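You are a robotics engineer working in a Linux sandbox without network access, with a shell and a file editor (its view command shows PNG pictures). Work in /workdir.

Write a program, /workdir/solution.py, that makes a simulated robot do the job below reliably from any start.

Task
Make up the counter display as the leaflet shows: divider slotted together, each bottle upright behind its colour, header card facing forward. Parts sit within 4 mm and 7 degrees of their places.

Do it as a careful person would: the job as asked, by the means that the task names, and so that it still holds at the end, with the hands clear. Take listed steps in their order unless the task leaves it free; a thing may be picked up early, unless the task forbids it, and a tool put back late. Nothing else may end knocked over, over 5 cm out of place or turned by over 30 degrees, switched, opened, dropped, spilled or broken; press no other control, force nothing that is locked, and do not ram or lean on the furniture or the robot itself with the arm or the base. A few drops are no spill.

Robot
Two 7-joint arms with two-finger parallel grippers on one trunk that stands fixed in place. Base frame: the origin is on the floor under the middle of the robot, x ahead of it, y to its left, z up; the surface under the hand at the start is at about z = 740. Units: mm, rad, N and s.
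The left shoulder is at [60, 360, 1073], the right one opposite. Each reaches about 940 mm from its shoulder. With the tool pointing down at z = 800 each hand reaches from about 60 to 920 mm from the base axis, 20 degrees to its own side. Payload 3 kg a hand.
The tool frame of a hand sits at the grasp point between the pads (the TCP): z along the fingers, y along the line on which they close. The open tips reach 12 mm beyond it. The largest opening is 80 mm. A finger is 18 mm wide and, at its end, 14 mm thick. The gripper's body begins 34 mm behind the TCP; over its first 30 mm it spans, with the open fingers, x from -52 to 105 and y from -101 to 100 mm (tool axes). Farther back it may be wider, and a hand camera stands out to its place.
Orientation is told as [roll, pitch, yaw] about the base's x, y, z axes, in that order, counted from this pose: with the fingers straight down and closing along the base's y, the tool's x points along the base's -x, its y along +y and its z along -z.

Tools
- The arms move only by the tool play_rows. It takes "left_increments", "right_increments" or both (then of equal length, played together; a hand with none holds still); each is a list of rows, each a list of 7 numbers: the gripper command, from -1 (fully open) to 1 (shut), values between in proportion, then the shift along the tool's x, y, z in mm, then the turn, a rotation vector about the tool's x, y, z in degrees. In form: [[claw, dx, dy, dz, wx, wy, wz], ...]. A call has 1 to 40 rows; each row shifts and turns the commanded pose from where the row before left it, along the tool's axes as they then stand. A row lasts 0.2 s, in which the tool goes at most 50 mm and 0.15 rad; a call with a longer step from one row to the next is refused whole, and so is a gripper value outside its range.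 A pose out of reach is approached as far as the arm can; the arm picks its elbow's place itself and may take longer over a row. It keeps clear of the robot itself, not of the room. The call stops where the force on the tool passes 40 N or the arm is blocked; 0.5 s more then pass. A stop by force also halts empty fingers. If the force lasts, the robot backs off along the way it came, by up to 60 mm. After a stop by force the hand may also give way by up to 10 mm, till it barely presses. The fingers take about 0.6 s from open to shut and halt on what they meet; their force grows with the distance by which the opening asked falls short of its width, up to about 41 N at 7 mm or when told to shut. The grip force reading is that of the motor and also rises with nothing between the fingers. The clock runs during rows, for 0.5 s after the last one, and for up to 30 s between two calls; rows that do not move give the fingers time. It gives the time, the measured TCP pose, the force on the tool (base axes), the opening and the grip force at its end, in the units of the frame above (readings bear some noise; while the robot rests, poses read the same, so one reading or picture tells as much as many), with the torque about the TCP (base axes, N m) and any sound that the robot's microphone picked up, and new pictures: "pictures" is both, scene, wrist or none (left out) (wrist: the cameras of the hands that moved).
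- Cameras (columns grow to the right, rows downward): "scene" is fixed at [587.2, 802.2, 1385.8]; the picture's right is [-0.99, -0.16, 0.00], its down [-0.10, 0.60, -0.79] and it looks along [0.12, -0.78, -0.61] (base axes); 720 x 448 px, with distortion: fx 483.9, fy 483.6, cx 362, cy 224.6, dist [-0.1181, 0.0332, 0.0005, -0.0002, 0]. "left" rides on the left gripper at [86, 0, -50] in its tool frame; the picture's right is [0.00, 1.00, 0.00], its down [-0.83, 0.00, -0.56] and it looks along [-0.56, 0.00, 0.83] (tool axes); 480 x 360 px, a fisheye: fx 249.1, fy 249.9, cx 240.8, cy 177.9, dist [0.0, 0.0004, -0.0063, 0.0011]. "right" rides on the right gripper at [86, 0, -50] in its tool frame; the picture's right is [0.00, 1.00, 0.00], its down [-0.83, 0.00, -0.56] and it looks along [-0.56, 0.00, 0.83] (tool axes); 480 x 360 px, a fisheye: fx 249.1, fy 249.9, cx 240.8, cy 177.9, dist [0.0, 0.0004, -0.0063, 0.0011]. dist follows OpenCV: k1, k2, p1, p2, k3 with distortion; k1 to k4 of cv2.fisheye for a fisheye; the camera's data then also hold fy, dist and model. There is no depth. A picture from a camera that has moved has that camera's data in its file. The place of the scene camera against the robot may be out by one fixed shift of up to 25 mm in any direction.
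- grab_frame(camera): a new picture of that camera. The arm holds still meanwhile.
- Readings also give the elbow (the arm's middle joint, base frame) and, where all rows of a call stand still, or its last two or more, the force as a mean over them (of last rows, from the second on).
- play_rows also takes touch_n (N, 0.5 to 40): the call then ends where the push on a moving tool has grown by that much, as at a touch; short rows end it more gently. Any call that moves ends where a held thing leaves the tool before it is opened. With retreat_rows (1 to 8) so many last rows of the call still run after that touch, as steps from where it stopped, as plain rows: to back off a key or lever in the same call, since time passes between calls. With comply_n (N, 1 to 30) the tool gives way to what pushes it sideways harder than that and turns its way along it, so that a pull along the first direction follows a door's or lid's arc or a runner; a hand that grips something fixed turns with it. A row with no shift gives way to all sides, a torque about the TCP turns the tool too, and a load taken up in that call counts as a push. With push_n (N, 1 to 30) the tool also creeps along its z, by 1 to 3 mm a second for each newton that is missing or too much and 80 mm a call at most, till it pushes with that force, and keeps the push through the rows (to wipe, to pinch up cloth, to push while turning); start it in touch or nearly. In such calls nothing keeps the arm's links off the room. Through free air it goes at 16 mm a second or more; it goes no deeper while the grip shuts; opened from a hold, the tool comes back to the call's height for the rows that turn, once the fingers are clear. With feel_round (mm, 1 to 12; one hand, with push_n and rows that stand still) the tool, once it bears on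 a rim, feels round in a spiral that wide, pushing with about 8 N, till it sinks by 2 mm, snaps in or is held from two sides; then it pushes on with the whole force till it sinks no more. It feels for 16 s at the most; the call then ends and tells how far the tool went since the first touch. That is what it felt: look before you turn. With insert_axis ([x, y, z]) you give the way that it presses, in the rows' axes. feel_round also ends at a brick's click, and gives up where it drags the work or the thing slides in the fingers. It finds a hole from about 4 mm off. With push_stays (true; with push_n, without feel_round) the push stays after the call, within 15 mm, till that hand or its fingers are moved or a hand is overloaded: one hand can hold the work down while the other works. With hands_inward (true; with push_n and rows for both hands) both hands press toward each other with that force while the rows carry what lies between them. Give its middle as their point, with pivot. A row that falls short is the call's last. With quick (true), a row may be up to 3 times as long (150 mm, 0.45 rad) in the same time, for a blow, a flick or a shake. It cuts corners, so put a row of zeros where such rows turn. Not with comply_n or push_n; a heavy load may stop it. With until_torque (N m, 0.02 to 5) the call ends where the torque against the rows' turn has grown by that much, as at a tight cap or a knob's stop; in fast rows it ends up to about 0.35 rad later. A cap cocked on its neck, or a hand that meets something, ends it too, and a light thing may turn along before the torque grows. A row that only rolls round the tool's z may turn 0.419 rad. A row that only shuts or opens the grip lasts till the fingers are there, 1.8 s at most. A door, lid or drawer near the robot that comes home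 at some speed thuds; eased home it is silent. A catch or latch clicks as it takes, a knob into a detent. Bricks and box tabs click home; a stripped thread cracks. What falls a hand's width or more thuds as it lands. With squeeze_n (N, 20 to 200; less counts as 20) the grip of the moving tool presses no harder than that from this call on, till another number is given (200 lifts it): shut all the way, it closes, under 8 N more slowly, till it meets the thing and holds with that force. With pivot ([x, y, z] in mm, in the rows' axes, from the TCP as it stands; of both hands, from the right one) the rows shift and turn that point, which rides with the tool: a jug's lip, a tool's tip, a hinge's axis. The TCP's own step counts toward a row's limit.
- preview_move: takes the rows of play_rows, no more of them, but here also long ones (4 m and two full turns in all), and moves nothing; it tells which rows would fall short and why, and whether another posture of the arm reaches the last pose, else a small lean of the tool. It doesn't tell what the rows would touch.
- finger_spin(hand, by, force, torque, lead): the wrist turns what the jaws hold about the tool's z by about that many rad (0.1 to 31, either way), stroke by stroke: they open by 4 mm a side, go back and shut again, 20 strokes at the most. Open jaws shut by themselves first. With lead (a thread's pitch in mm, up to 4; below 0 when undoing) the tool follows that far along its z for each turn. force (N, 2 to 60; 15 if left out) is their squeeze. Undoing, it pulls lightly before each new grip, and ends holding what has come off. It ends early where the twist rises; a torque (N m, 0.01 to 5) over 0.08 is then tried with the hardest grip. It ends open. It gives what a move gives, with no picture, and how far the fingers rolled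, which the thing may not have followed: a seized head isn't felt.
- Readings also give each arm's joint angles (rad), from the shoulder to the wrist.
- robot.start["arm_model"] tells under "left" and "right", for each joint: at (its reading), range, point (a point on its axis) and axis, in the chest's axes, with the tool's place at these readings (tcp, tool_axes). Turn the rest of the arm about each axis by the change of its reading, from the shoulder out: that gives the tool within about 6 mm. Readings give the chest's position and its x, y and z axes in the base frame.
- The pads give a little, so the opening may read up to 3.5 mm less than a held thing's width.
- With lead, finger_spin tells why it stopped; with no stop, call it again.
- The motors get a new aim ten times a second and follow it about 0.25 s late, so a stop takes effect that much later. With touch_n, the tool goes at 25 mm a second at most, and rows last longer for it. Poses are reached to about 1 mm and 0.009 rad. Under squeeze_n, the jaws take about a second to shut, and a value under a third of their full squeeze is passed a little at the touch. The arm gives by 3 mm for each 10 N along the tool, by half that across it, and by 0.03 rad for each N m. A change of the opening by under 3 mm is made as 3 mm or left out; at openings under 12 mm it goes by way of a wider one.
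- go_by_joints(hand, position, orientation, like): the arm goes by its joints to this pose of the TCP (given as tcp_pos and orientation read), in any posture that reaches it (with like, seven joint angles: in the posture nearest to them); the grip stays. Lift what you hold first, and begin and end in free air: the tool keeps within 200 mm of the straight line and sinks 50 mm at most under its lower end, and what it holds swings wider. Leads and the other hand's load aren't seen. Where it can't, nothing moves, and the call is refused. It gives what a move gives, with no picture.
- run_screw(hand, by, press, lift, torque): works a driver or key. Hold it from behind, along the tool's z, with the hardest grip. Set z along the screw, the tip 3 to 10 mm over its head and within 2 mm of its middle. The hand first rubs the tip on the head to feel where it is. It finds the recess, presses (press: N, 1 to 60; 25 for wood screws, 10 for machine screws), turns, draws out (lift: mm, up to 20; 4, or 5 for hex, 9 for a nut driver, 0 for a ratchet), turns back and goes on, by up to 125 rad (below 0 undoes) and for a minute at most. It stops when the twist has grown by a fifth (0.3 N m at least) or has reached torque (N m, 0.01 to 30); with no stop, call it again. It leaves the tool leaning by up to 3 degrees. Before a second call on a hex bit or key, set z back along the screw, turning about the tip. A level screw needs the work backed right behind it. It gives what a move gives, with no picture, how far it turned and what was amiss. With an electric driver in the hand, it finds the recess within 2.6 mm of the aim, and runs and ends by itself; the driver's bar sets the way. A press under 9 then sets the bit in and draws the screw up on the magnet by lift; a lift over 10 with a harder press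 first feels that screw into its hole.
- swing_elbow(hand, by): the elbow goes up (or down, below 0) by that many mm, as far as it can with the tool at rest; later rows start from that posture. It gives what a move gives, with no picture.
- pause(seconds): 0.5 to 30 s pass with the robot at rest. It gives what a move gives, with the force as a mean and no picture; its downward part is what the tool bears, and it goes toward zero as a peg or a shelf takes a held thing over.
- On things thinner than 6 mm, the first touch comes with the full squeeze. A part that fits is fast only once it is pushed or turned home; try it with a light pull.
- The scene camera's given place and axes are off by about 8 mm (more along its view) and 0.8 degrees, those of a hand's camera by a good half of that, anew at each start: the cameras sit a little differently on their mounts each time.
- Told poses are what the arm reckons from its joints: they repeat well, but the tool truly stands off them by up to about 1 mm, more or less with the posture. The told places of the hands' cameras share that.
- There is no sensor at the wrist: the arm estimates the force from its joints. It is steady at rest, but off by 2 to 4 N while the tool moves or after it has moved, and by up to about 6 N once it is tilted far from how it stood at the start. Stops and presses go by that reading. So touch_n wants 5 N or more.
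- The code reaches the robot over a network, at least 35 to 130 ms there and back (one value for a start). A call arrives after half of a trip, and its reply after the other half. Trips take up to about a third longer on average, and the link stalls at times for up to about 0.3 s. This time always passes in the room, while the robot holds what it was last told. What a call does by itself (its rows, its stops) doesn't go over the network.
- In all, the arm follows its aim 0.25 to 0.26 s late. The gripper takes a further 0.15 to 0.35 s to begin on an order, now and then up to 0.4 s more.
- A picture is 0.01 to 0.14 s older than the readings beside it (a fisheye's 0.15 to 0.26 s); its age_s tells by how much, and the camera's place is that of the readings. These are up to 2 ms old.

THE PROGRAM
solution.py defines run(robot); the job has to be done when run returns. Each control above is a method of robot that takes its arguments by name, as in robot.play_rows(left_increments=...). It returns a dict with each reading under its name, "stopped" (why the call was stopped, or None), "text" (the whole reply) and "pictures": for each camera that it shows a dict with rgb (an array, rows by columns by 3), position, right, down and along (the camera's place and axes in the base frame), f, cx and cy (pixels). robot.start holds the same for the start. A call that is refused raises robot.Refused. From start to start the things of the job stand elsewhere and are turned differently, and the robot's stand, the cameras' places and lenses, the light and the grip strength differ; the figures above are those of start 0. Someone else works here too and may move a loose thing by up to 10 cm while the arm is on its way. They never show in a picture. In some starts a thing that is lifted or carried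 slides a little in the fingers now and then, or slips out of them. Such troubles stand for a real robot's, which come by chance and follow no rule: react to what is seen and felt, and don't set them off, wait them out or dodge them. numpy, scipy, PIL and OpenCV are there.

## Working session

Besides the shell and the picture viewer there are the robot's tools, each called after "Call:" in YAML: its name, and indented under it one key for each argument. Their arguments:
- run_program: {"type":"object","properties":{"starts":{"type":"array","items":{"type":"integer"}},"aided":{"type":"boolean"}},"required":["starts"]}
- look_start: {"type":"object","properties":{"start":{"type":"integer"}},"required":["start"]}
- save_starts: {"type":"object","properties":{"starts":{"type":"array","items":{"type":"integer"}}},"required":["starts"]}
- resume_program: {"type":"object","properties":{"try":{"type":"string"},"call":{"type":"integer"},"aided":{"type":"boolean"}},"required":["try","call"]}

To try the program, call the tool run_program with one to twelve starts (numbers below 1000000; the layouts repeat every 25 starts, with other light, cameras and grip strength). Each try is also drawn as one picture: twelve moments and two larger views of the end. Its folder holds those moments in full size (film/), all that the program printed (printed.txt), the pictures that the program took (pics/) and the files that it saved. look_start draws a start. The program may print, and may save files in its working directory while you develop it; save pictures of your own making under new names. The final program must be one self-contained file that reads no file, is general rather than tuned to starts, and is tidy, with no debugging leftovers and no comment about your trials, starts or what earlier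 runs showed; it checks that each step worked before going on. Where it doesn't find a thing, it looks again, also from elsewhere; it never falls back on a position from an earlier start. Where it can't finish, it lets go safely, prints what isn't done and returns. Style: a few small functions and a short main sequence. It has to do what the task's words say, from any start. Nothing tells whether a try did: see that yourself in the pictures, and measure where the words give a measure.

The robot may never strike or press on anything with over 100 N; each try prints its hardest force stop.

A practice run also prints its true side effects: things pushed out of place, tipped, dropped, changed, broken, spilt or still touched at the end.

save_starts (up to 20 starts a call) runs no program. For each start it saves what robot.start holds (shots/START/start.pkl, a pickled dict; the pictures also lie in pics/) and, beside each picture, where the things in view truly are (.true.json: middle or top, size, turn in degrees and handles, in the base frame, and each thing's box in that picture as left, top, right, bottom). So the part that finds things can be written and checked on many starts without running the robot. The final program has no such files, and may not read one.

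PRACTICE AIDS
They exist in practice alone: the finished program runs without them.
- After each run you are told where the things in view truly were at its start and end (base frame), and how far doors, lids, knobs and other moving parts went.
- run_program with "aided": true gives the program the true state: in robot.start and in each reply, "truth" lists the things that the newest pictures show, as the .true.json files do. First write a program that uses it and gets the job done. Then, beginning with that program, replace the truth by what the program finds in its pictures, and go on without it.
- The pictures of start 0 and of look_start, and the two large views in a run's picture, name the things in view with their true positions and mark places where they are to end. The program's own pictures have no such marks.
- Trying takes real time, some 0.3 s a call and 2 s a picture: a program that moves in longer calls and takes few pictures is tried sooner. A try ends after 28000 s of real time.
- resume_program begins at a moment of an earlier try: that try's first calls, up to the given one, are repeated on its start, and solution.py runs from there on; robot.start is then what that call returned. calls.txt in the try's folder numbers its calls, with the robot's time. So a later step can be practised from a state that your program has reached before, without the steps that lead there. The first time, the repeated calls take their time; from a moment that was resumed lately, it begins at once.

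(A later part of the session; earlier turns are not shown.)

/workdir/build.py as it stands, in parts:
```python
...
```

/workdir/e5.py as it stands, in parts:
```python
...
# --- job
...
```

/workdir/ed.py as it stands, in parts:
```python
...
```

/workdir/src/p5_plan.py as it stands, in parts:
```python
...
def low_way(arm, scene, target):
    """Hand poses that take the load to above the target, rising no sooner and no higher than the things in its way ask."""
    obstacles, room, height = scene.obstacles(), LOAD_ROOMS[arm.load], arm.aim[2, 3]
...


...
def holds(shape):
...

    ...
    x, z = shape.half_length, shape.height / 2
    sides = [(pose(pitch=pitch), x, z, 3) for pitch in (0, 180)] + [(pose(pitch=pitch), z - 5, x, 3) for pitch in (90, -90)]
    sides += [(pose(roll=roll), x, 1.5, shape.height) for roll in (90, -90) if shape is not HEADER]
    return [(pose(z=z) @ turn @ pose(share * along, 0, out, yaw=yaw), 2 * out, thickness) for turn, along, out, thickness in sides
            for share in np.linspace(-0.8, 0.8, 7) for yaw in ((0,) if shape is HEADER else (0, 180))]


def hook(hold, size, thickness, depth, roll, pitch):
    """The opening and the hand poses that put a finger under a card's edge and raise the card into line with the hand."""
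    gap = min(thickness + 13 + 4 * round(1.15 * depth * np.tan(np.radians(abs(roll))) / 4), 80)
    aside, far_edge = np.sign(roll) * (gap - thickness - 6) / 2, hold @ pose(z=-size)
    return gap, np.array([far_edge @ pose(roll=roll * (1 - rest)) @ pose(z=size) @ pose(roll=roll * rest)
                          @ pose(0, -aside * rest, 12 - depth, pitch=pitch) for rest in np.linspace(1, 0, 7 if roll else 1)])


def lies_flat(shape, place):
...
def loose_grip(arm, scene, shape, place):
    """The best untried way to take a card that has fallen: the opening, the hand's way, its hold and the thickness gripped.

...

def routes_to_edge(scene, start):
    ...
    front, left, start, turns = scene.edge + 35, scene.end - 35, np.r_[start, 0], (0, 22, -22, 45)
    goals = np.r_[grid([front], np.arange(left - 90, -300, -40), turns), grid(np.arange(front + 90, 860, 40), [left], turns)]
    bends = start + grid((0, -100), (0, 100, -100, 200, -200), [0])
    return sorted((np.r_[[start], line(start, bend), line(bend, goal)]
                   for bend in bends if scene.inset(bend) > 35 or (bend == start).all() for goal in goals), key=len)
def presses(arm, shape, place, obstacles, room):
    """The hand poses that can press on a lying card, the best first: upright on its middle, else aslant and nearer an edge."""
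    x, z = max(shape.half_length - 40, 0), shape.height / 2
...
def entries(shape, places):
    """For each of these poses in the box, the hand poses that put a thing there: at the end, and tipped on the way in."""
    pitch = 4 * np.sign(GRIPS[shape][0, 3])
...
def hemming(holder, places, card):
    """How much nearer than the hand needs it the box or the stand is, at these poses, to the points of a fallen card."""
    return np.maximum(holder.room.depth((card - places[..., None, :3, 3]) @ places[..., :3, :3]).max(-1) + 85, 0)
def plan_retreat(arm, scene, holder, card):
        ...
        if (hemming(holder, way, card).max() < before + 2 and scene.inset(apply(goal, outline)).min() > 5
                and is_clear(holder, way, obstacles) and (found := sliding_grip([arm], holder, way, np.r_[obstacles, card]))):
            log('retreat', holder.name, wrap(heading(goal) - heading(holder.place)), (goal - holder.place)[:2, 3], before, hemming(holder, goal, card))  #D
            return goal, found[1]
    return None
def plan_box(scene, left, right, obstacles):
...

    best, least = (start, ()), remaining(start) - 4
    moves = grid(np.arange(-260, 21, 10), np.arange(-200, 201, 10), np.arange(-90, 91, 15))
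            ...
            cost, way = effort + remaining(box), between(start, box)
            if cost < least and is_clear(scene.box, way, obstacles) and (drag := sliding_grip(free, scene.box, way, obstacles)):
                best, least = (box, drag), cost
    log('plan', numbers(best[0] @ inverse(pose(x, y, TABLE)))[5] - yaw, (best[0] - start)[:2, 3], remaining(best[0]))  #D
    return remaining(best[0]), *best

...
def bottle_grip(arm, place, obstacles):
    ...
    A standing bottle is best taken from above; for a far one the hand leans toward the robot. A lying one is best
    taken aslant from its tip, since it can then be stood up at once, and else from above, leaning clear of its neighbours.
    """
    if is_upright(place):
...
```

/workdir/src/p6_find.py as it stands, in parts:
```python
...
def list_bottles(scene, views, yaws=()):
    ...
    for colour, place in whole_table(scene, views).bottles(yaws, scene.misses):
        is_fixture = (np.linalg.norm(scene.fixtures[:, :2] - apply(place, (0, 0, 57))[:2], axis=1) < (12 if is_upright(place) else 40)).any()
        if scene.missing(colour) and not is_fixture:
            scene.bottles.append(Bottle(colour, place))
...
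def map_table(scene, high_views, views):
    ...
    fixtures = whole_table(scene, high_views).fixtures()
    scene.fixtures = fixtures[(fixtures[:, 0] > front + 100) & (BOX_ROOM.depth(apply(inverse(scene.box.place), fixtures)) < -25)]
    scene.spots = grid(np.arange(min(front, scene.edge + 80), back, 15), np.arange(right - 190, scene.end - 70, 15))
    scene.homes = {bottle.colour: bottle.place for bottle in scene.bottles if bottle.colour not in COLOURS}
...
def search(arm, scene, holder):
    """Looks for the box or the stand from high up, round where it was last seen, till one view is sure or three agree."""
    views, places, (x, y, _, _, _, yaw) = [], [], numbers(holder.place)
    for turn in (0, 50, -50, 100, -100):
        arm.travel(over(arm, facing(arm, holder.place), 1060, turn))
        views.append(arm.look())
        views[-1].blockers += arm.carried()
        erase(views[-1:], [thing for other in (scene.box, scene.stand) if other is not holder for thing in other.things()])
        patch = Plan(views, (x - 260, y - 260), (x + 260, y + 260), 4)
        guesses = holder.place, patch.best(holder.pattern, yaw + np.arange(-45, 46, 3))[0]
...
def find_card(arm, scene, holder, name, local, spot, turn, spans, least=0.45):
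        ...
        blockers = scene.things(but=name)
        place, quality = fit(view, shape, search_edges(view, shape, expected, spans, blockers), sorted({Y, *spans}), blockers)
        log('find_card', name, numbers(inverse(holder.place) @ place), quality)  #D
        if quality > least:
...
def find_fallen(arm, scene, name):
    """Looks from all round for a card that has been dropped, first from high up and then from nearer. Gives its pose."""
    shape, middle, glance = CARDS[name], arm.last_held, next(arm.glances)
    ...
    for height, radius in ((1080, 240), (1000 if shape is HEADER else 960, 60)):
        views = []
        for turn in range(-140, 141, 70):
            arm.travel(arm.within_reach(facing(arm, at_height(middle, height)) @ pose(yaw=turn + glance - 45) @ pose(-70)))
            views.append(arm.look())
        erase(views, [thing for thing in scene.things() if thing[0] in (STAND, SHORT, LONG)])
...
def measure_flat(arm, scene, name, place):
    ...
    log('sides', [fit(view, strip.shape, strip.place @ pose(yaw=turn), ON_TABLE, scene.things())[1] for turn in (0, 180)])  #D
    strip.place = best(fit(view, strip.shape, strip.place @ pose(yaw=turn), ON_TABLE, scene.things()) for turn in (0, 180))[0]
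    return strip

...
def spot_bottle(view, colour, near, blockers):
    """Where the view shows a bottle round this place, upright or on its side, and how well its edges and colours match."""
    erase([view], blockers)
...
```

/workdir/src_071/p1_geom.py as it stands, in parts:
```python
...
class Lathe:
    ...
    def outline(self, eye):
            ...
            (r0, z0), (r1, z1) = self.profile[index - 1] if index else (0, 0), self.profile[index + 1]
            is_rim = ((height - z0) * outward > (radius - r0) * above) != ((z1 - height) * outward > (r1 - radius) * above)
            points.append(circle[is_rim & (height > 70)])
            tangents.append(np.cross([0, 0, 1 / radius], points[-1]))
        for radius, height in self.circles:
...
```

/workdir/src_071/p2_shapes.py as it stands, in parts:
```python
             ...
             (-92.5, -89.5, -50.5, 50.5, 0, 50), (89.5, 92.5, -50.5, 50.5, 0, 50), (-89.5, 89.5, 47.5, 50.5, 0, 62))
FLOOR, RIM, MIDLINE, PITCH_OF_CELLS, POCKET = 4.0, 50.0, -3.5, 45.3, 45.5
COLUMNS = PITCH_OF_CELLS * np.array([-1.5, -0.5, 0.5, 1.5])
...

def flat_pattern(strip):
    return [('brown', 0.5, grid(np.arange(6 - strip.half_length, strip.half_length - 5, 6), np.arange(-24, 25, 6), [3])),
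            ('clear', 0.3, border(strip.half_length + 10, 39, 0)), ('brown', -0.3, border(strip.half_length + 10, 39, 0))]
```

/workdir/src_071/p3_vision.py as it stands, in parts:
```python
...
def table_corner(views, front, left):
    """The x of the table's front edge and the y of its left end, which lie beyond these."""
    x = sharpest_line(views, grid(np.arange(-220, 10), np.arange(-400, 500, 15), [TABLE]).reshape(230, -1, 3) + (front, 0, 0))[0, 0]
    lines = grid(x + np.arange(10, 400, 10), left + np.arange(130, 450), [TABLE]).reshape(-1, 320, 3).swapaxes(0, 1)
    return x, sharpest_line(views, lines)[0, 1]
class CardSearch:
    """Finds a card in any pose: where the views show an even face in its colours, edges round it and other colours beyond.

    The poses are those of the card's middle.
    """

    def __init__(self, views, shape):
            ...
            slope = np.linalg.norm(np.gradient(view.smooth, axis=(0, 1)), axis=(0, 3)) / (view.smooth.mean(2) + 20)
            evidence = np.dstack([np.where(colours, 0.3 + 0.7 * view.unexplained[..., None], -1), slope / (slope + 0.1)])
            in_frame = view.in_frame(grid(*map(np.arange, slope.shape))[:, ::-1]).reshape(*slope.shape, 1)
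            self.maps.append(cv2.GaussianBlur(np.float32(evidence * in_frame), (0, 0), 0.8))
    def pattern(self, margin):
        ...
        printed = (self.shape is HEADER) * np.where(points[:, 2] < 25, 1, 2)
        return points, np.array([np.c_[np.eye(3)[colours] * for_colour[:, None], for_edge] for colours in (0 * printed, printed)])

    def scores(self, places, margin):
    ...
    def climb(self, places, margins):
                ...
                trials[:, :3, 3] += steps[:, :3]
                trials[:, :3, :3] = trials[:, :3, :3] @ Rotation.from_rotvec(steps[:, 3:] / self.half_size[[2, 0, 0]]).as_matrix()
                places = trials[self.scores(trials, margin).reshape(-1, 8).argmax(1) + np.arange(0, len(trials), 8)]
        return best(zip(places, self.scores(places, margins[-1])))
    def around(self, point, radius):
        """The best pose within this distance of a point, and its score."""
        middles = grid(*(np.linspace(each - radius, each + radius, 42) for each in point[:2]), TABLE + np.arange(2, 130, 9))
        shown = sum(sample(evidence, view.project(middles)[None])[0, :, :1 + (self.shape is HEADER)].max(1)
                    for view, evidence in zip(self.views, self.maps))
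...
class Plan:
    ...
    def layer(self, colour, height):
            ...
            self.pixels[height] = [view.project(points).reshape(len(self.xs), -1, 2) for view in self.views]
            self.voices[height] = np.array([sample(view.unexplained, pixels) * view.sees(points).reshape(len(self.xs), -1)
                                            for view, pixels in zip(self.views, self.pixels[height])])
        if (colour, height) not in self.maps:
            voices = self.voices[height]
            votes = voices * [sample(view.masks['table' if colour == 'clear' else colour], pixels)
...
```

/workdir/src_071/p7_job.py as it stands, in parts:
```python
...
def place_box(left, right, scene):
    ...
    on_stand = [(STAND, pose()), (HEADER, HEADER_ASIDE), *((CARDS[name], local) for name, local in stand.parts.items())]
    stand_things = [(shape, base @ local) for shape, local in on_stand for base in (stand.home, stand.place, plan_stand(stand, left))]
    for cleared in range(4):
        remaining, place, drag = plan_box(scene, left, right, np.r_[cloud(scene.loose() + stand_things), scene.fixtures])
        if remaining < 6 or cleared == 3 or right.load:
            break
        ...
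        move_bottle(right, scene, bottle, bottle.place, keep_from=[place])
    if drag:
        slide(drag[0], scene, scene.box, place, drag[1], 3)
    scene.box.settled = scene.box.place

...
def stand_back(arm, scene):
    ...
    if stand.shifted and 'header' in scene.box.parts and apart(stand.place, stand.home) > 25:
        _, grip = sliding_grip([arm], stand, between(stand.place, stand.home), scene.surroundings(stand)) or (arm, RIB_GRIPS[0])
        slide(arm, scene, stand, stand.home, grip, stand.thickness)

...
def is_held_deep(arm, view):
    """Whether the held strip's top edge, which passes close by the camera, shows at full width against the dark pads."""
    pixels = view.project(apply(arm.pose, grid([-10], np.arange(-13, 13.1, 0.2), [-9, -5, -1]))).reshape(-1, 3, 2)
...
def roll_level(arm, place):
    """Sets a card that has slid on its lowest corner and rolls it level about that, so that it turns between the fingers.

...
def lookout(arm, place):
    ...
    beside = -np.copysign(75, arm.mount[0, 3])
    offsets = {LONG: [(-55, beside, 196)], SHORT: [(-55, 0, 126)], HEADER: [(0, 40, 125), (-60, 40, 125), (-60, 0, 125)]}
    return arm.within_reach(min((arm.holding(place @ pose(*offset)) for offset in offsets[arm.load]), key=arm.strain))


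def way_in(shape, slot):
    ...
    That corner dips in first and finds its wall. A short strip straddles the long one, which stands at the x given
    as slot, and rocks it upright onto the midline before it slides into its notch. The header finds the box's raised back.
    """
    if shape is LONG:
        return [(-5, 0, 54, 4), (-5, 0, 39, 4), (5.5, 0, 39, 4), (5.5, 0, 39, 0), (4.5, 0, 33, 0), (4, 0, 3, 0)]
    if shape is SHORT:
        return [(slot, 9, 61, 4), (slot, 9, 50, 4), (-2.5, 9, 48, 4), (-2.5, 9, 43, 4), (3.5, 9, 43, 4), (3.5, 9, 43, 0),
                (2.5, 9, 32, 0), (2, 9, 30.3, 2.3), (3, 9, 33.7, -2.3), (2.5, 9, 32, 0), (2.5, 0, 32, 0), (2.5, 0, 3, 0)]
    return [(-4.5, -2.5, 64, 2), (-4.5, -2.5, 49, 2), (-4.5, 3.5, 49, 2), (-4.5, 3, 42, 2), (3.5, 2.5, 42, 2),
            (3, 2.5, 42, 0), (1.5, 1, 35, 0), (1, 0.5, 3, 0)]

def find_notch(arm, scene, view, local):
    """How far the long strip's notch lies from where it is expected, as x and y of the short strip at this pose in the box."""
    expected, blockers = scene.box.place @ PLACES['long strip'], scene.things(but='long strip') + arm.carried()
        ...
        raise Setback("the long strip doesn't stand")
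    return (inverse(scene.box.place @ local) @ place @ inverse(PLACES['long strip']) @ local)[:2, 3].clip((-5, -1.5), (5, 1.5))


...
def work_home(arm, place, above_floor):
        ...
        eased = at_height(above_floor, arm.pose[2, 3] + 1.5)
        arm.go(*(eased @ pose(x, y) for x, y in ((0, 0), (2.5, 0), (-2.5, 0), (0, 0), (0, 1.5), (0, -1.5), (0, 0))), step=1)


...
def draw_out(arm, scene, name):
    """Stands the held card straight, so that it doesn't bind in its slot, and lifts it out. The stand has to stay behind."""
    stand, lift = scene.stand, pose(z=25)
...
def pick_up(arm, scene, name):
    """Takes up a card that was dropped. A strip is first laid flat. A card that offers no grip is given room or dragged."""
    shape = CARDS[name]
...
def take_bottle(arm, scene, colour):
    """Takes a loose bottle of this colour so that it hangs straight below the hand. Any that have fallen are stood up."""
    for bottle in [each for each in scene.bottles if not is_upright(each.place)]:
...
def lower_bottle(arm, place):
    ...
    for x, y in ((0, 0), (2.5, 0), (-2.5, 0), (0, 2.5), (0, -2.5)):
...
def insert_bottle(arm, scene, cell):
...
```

```bash
cd /workdir && rm -rf src_pre && cp -r src src_pre && cat > tidy1.py <<'EOF'
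from ed import *
sub(P1,"""            is_rim = ((height - z0) * outward > (radius - r0) * above) != ((z1 - height) * outward > (r1 - radius) * above)
            points.append(circle[is_rim & (height > 70)])
""","""            sees_lower = (height - z0) * outward > (radius - r0) * above
            sees_upper = (z1 - height) * outward > (r1 - radius) * above
            points.append(circle[(sees_lower != sees_upper) & (height > 70)])
""")
sub(P2,"FLOOR, RIM, MIDLINE, PITCH_OF_CELLS, POCKET = 4.0, 50.0, -3.5, 45.3, 45.5","FLOOR, MIDLINE, PITCH_OF_CELLS, POCKET = 4.0, -3.5, 45.3, 45.5")
cut(P2,"def flat_pattern(strip):",None,'''def flat_pattern(strip):
    face = grid(np.arange(6 - strip.half_length, strip.half_length - 5, 6), np.arange(-24, 25, 6), [3])
    around = border(strip.half_length + 10, 39, 0)
    return [('brown', 0.5, face), ('clear', 0.3, around), ('brown', -0.3, around)]


''')
sub(P3,"""    x = sharpest_line(views, grid(np.arange(-220, 10), np.arange(-400, 500, 15), [TABLE]).reshape(230, -1, 3) + (front, 0, 0))[0, 0]
""","""    lines = grid(np.arange(-220, 10), np.arange(-400, 500, 15), [TABLE]).reshape(230, -1, 3) + (front, 0, 0)
    x = sharpest_line(views, lines)[0, 0]
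""")
sub(P3,'''    """Finds a card in any pose: where the views show an even face in its colours, edges round it and other colours beyond.

    The poses are those of the card's middle.
''','''    """Finds a card in any pose: where the views show an even face in its colours, with edges and other colours round it.

    The poses are those of the card's middle.
''')
sub(P3,"""    \"\"\"Finds a card in any pose: where the views show an even face in its colours, with edges and other colours round it.
""","""    \"\"\"Finds a card in any pose: where the views show an even face in its colours, with edges and other colours beyond.
""")
sub(P3,"""            evidence = np.dstack([np.where(colours, 0.3 + 0.7 * view.unexplained[..., None], -1), slope / (slope + 0.1)])
""","""            in_colour = np.where(colours, 0.3 + 0.7 * view.unexplained[..., None], -1)
            evidence = np.dstack([in_colour, slope / (slope + 0.1)])
""")
sub(P3,"""        return points, np.array([np.c_[np.eye(3)[colours] * for_colour[:, None], for_edge] for colours in (0 * printed, printed)])
""","""        weights = [np.c_[np.eye(3)[colours] * for_colour[:, None], for_edge] for colours in (0 * printed, printed)]
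        return points, np.array(weights)
""")
sub(P3,"""                trials[:, :3, :3] = trials[:, :3, :3] @ Rotation.from_rotvec(steps[:, 3:] / self.half_size[[2, 0, 0]]).as_matrix()
""","""                turns = Rotation.from_rotvec(steps[:, 3:] / self.half_size[[2, 0, 0]]).as_matrix()
                trials[:, :3, :3] = trials[:, :3, :3] @ turns
""")
sub(P3,"""        middles = grid(*(np.linspace(each - radius, each + radius, 42) for each in point[:2]), TABLE + np.arange(2, 130, 9))
""","""        xs, ys = (np.linspace(each - radius, each + radius, 42) for each in point[:2])
        middles = grid(xs, ys, TABLE + np.arange(2, 130, 9))
""")
sub(P3,"""            self.voices[height] = np.array([sample(view.unexplained, pixels) * view.sees(points).reshape(len(self.xs), -1)
                                            for view, pixels in zip(self.views, self.pixels[height])])
""","""            self.voices[height] = np.array([
                sample(view.unexplained, pixels) * view.sees(points).reshape(len(self.xs), -1)
                for view, pixels in zip(self.views, self.pixels[height])])
""")
sub(P5,'''"""Hand poses that take the load to above the target, rising no sooner and no higher than the things in its way ask."""''',
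 '''"""Hand poses that take the load to above the target, only as high as the things in its way ask."""''')
sub(P5,"""    sides = [(pose(pitch=pitch), x, z, 3) for pitch in (0, 180)] + [(pose(pitch=pitch), z - 5, x, 3) for pitch in (90, -90)]
""","""    sides = [(pose(pitch=pitch), x, z, 3) for pitch in (0, 180)]
    sides += [(pose(pitch=pitch), z - 5, x, 3) for pitch in (90, -90)]
""")
sub(P5,"""    return [(pose(z=z) @ turn @ pose(share * along, 0, out, yaw=yaw), 2 * out, thickness) for turn, along, out, thickness in sides
            for share in np.linspace(-0.8, 0.8, 7) for yaw in ((0,) if shape is HEADER else (0, 180))]
""","""    return [(pose(z=z) @ turn @ pose(share * along, 0, out, yaw=yaw), 2 * out, thickness)
            for turn, along, out, thickness in sides
            for share in np.linspace(-0.8, 0.8, 7) for yaw in ((0,) if shape is HEADER else (0, 180))]
""")
sub(P5,'''"""The opening and the hand poses that put a finger under a card's edge and raise the card into line with the hand."""''',
 '''"""The opening and the hand poses that put a finger under a card's edge and raise it into line with the hand."""''')
sub(P5,"""    return gap, np.array([far_edge @ pose(roll=roll * (1 - rest)) @ pose(z=size) @ pose(roll=roll * rest)
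                          @ pose(0, -aside * rest, 12 - depth, pitch=pitch) for rest in np.linspace(1, 0, 7 if roll else 1)])
""","""    return gap, np.array([far_edge @ pose(roll=roll * (1 - rest)) @ pose(z=size) @ pose(roll=roll * rest)
                          @ pose(0, -aside * rest, 12 - depth, pitch=pitch)
                          for rest in np.linspace(1, 0, 7 if roll else 1)])
""")
sub(P5,'''"""The best untried way to take a card that has fallen: the opening, the hand's way, its hold and the thickness gripped.''',
 '''"""The best untried way to take a fallen card: the opening, the hand's way, its hold and the thickness gripped.''')
sub(P5,"""    goals = np.r_[grid([front], np.arange(left - 90, -300, -40), turns), grid(np.arange(front + 90, 860, 40), [left], turns)]
""","""    goals = np.r_[grid([front], np.arange(left - 90, -300, -40), turns),
                  grid(np.arange(front + 90, 860, 40), [left], turns)]
""")
sub(P5,'''"""The hand poses that can press on a lying card, the best first: upright on its middle, else aslant and nearer an edge."""''',
 '''"""The hand poses that can press on a lying card, the best first: upright, and on its middle."""''')
sub(P5,'''"""For each of these poses in the box, the hand poses that put a thing there: at the end, and tipped on the way in."""''',
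 '''"""For each of these poses in the box, the hand poses that put a thing there: at the end and on the way in."""''')
sub(P5,'''"""How much nearer than the hand needs it the box or the stand is, at these poses, to the points of a fallen card."""''',
 '''"""How much room for the hand the box or the stand takes, at these poses, round the points of a fallen card."""''')
sub(P5,"""                and is_clear(holder, way, obstacles) and (found := sliding_grip([arm], holder, way, np.r_[obstacles, card]))):
""","""                and is_clear(holder, way, obstacles)
                and (found := sliding_grip([arm], holder, way, np.r_[obstacles, card]))):
""")
sub(P5,"""            if cost < least and is_clear(scene.box, way, obstacles) and (drag := sliding_grip(free, scene.box, way, obstacles)):
                best, least = (box, drag), cost
""","""            if (cost < least and is_clear(scene.box, way, obstacles)
                    and (mover := sliding_grip(free, scene.box, way, obstacles))):
                chosen, least = (box, mover), cost
""")
sub(P5,"    best, least = (start, ()), remaining(start) - 4","    chosen, least = (start, ()), remaining(start) - 4")
sub(P5,"numbers(best[0] @ inverse(pose(x, y, TABLE)))[5] - yaw, (best[0] - start)[:2, 3], remaining(best[0]))","numbers(chosen[0] @ inverse(pose(x, y, TABLE)))[5] - yaw, (chosen[0] - start)[:2, 3], remaining(chosen[0]))")
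sub(P5,"    return remaining(best[0]), *best","    return remaining(chosen[0]), *chosen")
sub(P5,"""    taken aslant from its tip, since it can then be stood up at once, and else from above, leaning clear of its neighbours.
""","""    taken aslant from its tip, since it can then be stood up at once, and else from above, clear of its neighbours.
""")
sub(P6,"""        is_fixture = (np.linalg.norm(scene.fixtures[:, :2] - apply(place, (0, 0, 57))[:2], axis=1) < (12 if is_upright(place) else 40)).any()
""","""        distances = np.linalg.norm(scene.fixtures[:, :2] - apply(place, (0, 0, 57))[:2], axis=1)
        is_fixture = (distances < (12 if is_upright(place) else 40)).any()
""")
sub(P6,"""    scene.fixtures = fixtures[(fixtures[:, 0] > front + 100) & (BOX_ROOM.depth(apply(inverse(scene.box.place), fixtures)) < -25)]
""","""    is_off_box = BOX_ROOM.depth(apply(inverse(scene.box.place), fixtures)) < -25
    scene.fixtures = fixtures[(fixtures[:, 0] > front + 100) & is_off_box]
""")
sub(P6,'''"""Looks for the box or the stand from high up, round where it was last seen, till one view is sure or three agree."""''',
 '''"""Looks from high up for the box or the stand, round where it was, till one view is sure or three agree."""''')
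sub(P6,"""    views, places, (x, y, _, _, _, yaw) = [], [], numbers(holder.place)
""","""    views, places, (x, y, _, _, _, yaw) = [], [], numbers(holder.place)
    others = [thing for other in (scene.box, scene.stand) if other is not holder for thing in other.things()]
""")
sub(P6,"""        erase(views[-1:], [thing for other in (scene.box, scene.stand) if other is not holder for thing in other.things()])
""","""        erase(views[-1:], others)
""")
sub(P6,"""        place, quality = fit(view, shape, search_edges(view, shape, expected, spans, blockers), sorted({Y, *spans}), blockers)
""","""        guess = search_edges(view, shape, expected, spans, blockers)
        place, quality = fit(view, shape, guess, sorted({Y, *spans}), blockers)
""")
sub(P6,'''"""Looks from all round for a card that has been dropped, first from high up and then from nearer. Gives its pose."""''',
 '''"""Looks from all round for a dropped card, first from high up and then from nearer. Gives its pose."""''')
sub(P6,"""        views = []
        for turn in range(-140, 141, 70):
            arm.travel(arm.within_reach(facing(arm, at_height(middle, height)) @ pose(yaw=turn + glance - 45) @ pose(-70)))
""","""        views, above = [], facing(arm, at_height(middle, height))
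        for turn in range(-140, 141, 70):
            arm.travel(arm.within_reach(above @ pose(yaw=turn + glance - 45) @ pose(-70)))
""")
sub(P6,"""    strip.place = best(fit(view, strip.shape, strip.place @ pose(yaw=turn), ON_TABLE, scene.things()) for turn in (0, 180))[0]
""","""    strip.place, _ = best(fit(view, strip.shape, strip.place @ pose(yaw=turn), ON_TABLE, scene.things())
                          for turn in (0, 180))
""")
sub(P6,'''"""Where the view shows a bottle round this place, upright or on its side, and how well its edges and colours match."""''',
 '''"""Where the view shows a bottle round this place, upright or lying, and how well its edges and colours match."""''')
sub(P7,"""    stand_things = [(shape, base @ local) for shape, local in on_stand for base in (stand.home, stand.place, plan_stand(stand, left))]
    for cleared in range(4):
        remaining, place, drag = plan_box(scene, left, right, np.r_[cloud(scene.loose() + stand_things), scene.fixtures])
""","""    bases = stand.home, stand.place, plan_stand(stand, left)
    stand_things = [(shape, base @ local) for shape, local in on_stand for base in bases]
    for cleared in range(4):
        obstacles = np.r_[cloud(scene.loose() + stand_things), scene.fixtures]
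        remaining, place, mover = plan_box(scene, left, right, obstacles)
""")
sub(P7,"""    if drag:
        slide(drag[0], scene, scene.box, place, drag[1], 3)
""","""    if mover:
        arm, grip = mover
        slide(arm, scene, scene.box, place, grip, 3)
""")
sub(P7,"""        _, grip = sliding_grip([arm], stand, between(stand.place, stand.home), scene.surroundings(stand)) or (arm, RIB_GRIPS[0])
""","""        way = between(stand.place, stand.home)
        _, grip = sliding_grip([arm], stand, way, scene.surroundings(stand)) or (arm, RIB_GRIPS[0])
""")
sub(P7,'''"""Whether the held strip's top edge, which passes close by the camera, shows at full width against the dark pads."""''',
 '''"""Whether the held strip's top edge, which passes close by the camera, shows at full width against the pads."""''')
sub(P7,'''"""Sets a card that has slid on its lowest corner and rolls it level about that, so that it turns between the fingers.''',
 '''"""Sets a card that has slid on its lowest corner and rolls it level about that, turning it between the fingers.''')
sub(P7,"""    offsets = {LONG: [(-55, beside, 196)], SHORT: [(-55, 0, 126)], HEADER: [(0, 40, 125), (-60, 40, 125), (-60, 0, 125)]}
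""","""    offsets = {LONG: [(-55, beside, 196)], SHORT: [(-55, 0, 126)],
               HEADER: [(0, 40, 125), (-60, 40, 125), (-60, 0, 125)]}
""")
sub(P7,"""    as slot, and rocks it upright onto the midline before it slides into its notch. The header finds the box's raised back.
""","""    as slot, and rocks it upright onto the midline before it slides into its notch. The header finds the box's
    raised back.
""")
sub(P7,"""        return [(slot, 9, 61, 4), (slot, 9, 50, 4), (-2.5, 9, 48, 4), (-2.5, 9, 43, 4), (3.5, 9, 43, 4), (3.5, 9, 43, 0),
                (2.5, 9, 32, 0), (2, 9, 30.3, 2.3), (3, 9, 33.7, -2.3), (2.5, 9, 32, 0), (2.5, 0, 32, 0), (2.5, 0, 3, 0)]
""","""        return [(slot, 9, 61, 4), (slot, 9, 50, 4), (-2.5, 9, 48, 4), (-2.5, 9, 43, 4), (3.5, 9, 43, 4),
                (3.5, 9, 43, 0), (2.5, 9, 32, 0), (2, 9, 30.3, 2.3), (3, 9, 33.7, -2.3), (2.5, 9, 32, 0),
                (2.5, 0, 32, 0), (2.5, 0, 3, 0)]
""")
sub(P7,'''"""How far the long strip's notch lies from where it is expected, as x and y of the short strip at this pose in the box."""''',
 '''"""How far the long strip's notch lies off, as x and y of the short strip at this pose in the box."""''')
sub(P7,"""    return (inverse(scene.box.place @ local) @ place @ inverse(PLACES['long strip']) @ local)[:2, 3].clip((-5, -1.5), (5, 1.5))
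""","""    offset = inverse(scene.box.place @ local) @ place @ inverse(PLACES['long strip']) @ local
    return offset[:2, 3].clip((-5, -1.5), (5, 1.5))
""")
sub(P7,"""        arm.go(*(eased @ pose(x, y) for x, y in ((0, 0), (2.5, 0), (-2.5, 0), (0, 0), (0, 1.5), (0, -1.5), (0, 0))), step=1)
""","""        wiggle = (0, 0), (2.5, 0), (-2.5, 0), (0, 0), (0, 1.5), (0, -1.5), (0, 0)
        arm.go(*(eased @ pose(x, y) for x, y in wiggle), step=1)
""")
sub(P7,'''"""Stands the held card straight, so that it doesn't bind in its slot, and lifts it out. The stand has to stay behind."""''',
 '''"""Stands the held card straight, so that it doesn't bind, and lifts it out. The stand has to stay behind."""''')
sub(P7,'''"""Takes up a card that was dropped. A strip is first laid flat. A card that offers no grip is given room or dragged."""''',
 '''"""Takes up a dropped card. A strip is first laid flat. A card that offers no grip is given room or dragged."""''')
sub(P7,'''"""Takes a loose bottle of this colour so that it hangs straight below the hand. Any that have fallen are stood up."""''',
 '''"""Takes a loose bottle of this colour so that it hangs straight below the hand. Fallen ones are stood up."""''')
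sub(P7,'''"""Lowers the held bottle, and a little to each side if it lands on a divider. Tells whether it came down to the floor."""''',
 '''"""Lowers the held bottle, a little to each side if it lands on a divider. Tells whether it reached the floor."""''')
sub(P7,'''"""Lowers the held bottle into its cell. If it has slid or is blocked, it is stood on the table to be gripped afresh."""''',
 '''"""Lowers the held bottle into its cell. If it has slid or is blocked, it is stood down to be gripped afresh."""''')
sub(P7,'''"""Stands a bottle of the colour that the label asks for in this cell, unless one has dropped into it, and checks it."""''',
 '''"""Stands a bottle of the label's colour in this cell, unless one has dropped into it, and checks it."""''')
EOF
python tidy1.py && python final.py && python build.py && (timeout 550 python off.py 071_start254 516 | tail -5); cat off.py | head -60
```

```text
unused ['run']
lines 2238 False
512   l [546.2 -25.6 990.1 0.1 0.1 45.6] e [-0.0 0.2 0.2 -0.0 0.0 -0.0] g 79.80 F (0.50 -0.40 -1.50) 
513   l swing [603.5 -31.6 1030.0 0.0 0.0 0.6] e [-0.6 -0.2 0.2 0.2 0.1 -0.1] 
515 confirm box [600.7 -31.9 46.1] moved [-2.1 1.8 0.5] 0.94
515 find_card header [-1.3 44.9 4.0 0.0 0.0 -0.0] 0.87
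516   l swing [400.0 500.0 1060.0 0.0 0.0 0.0] e [-0.4 0.3 -0.3 -0.2 -0.1 0.1] 
# run solution.py offline over its replay, up to the first live call
import types,sys
m=types.ModuleType('s'); exec(compile(open('/workdir/solution.py').read(),'s','exec'),m.__dict__)
import pickle
r=sys.argv[1] if len(sys.argv)>1 else None
import glob
old=pickle.load(open(glob.glob(f'/workdir/runs/{r}*')[0]+'/rec.pkl' if r else m._REPLAY[0],'rb'))
m._REC=m._Recorder(None,old,int(sys.argv[2]) if r else m._REPLAY[1])
try: m._run(m._REC)
except m._End: pass
print('\n'.join(l[:150] for l in m._LOG[-6:]))
```

```bash
cd /workdir && rm -rf src_072 && cp -r src src_072 && python final.py write && python -c "
import ast;s=open('solution.py').read();ast.parse(s);print(len(s), s.count('\n'))" && grep -n "open(\|pickle\|#D\|log(" solution.py | grep -v "arm.open\|helper.open\|other.open\|self.open\|def open"
```

```text
unused ['run']
lines 2238 False
112078 2238
```

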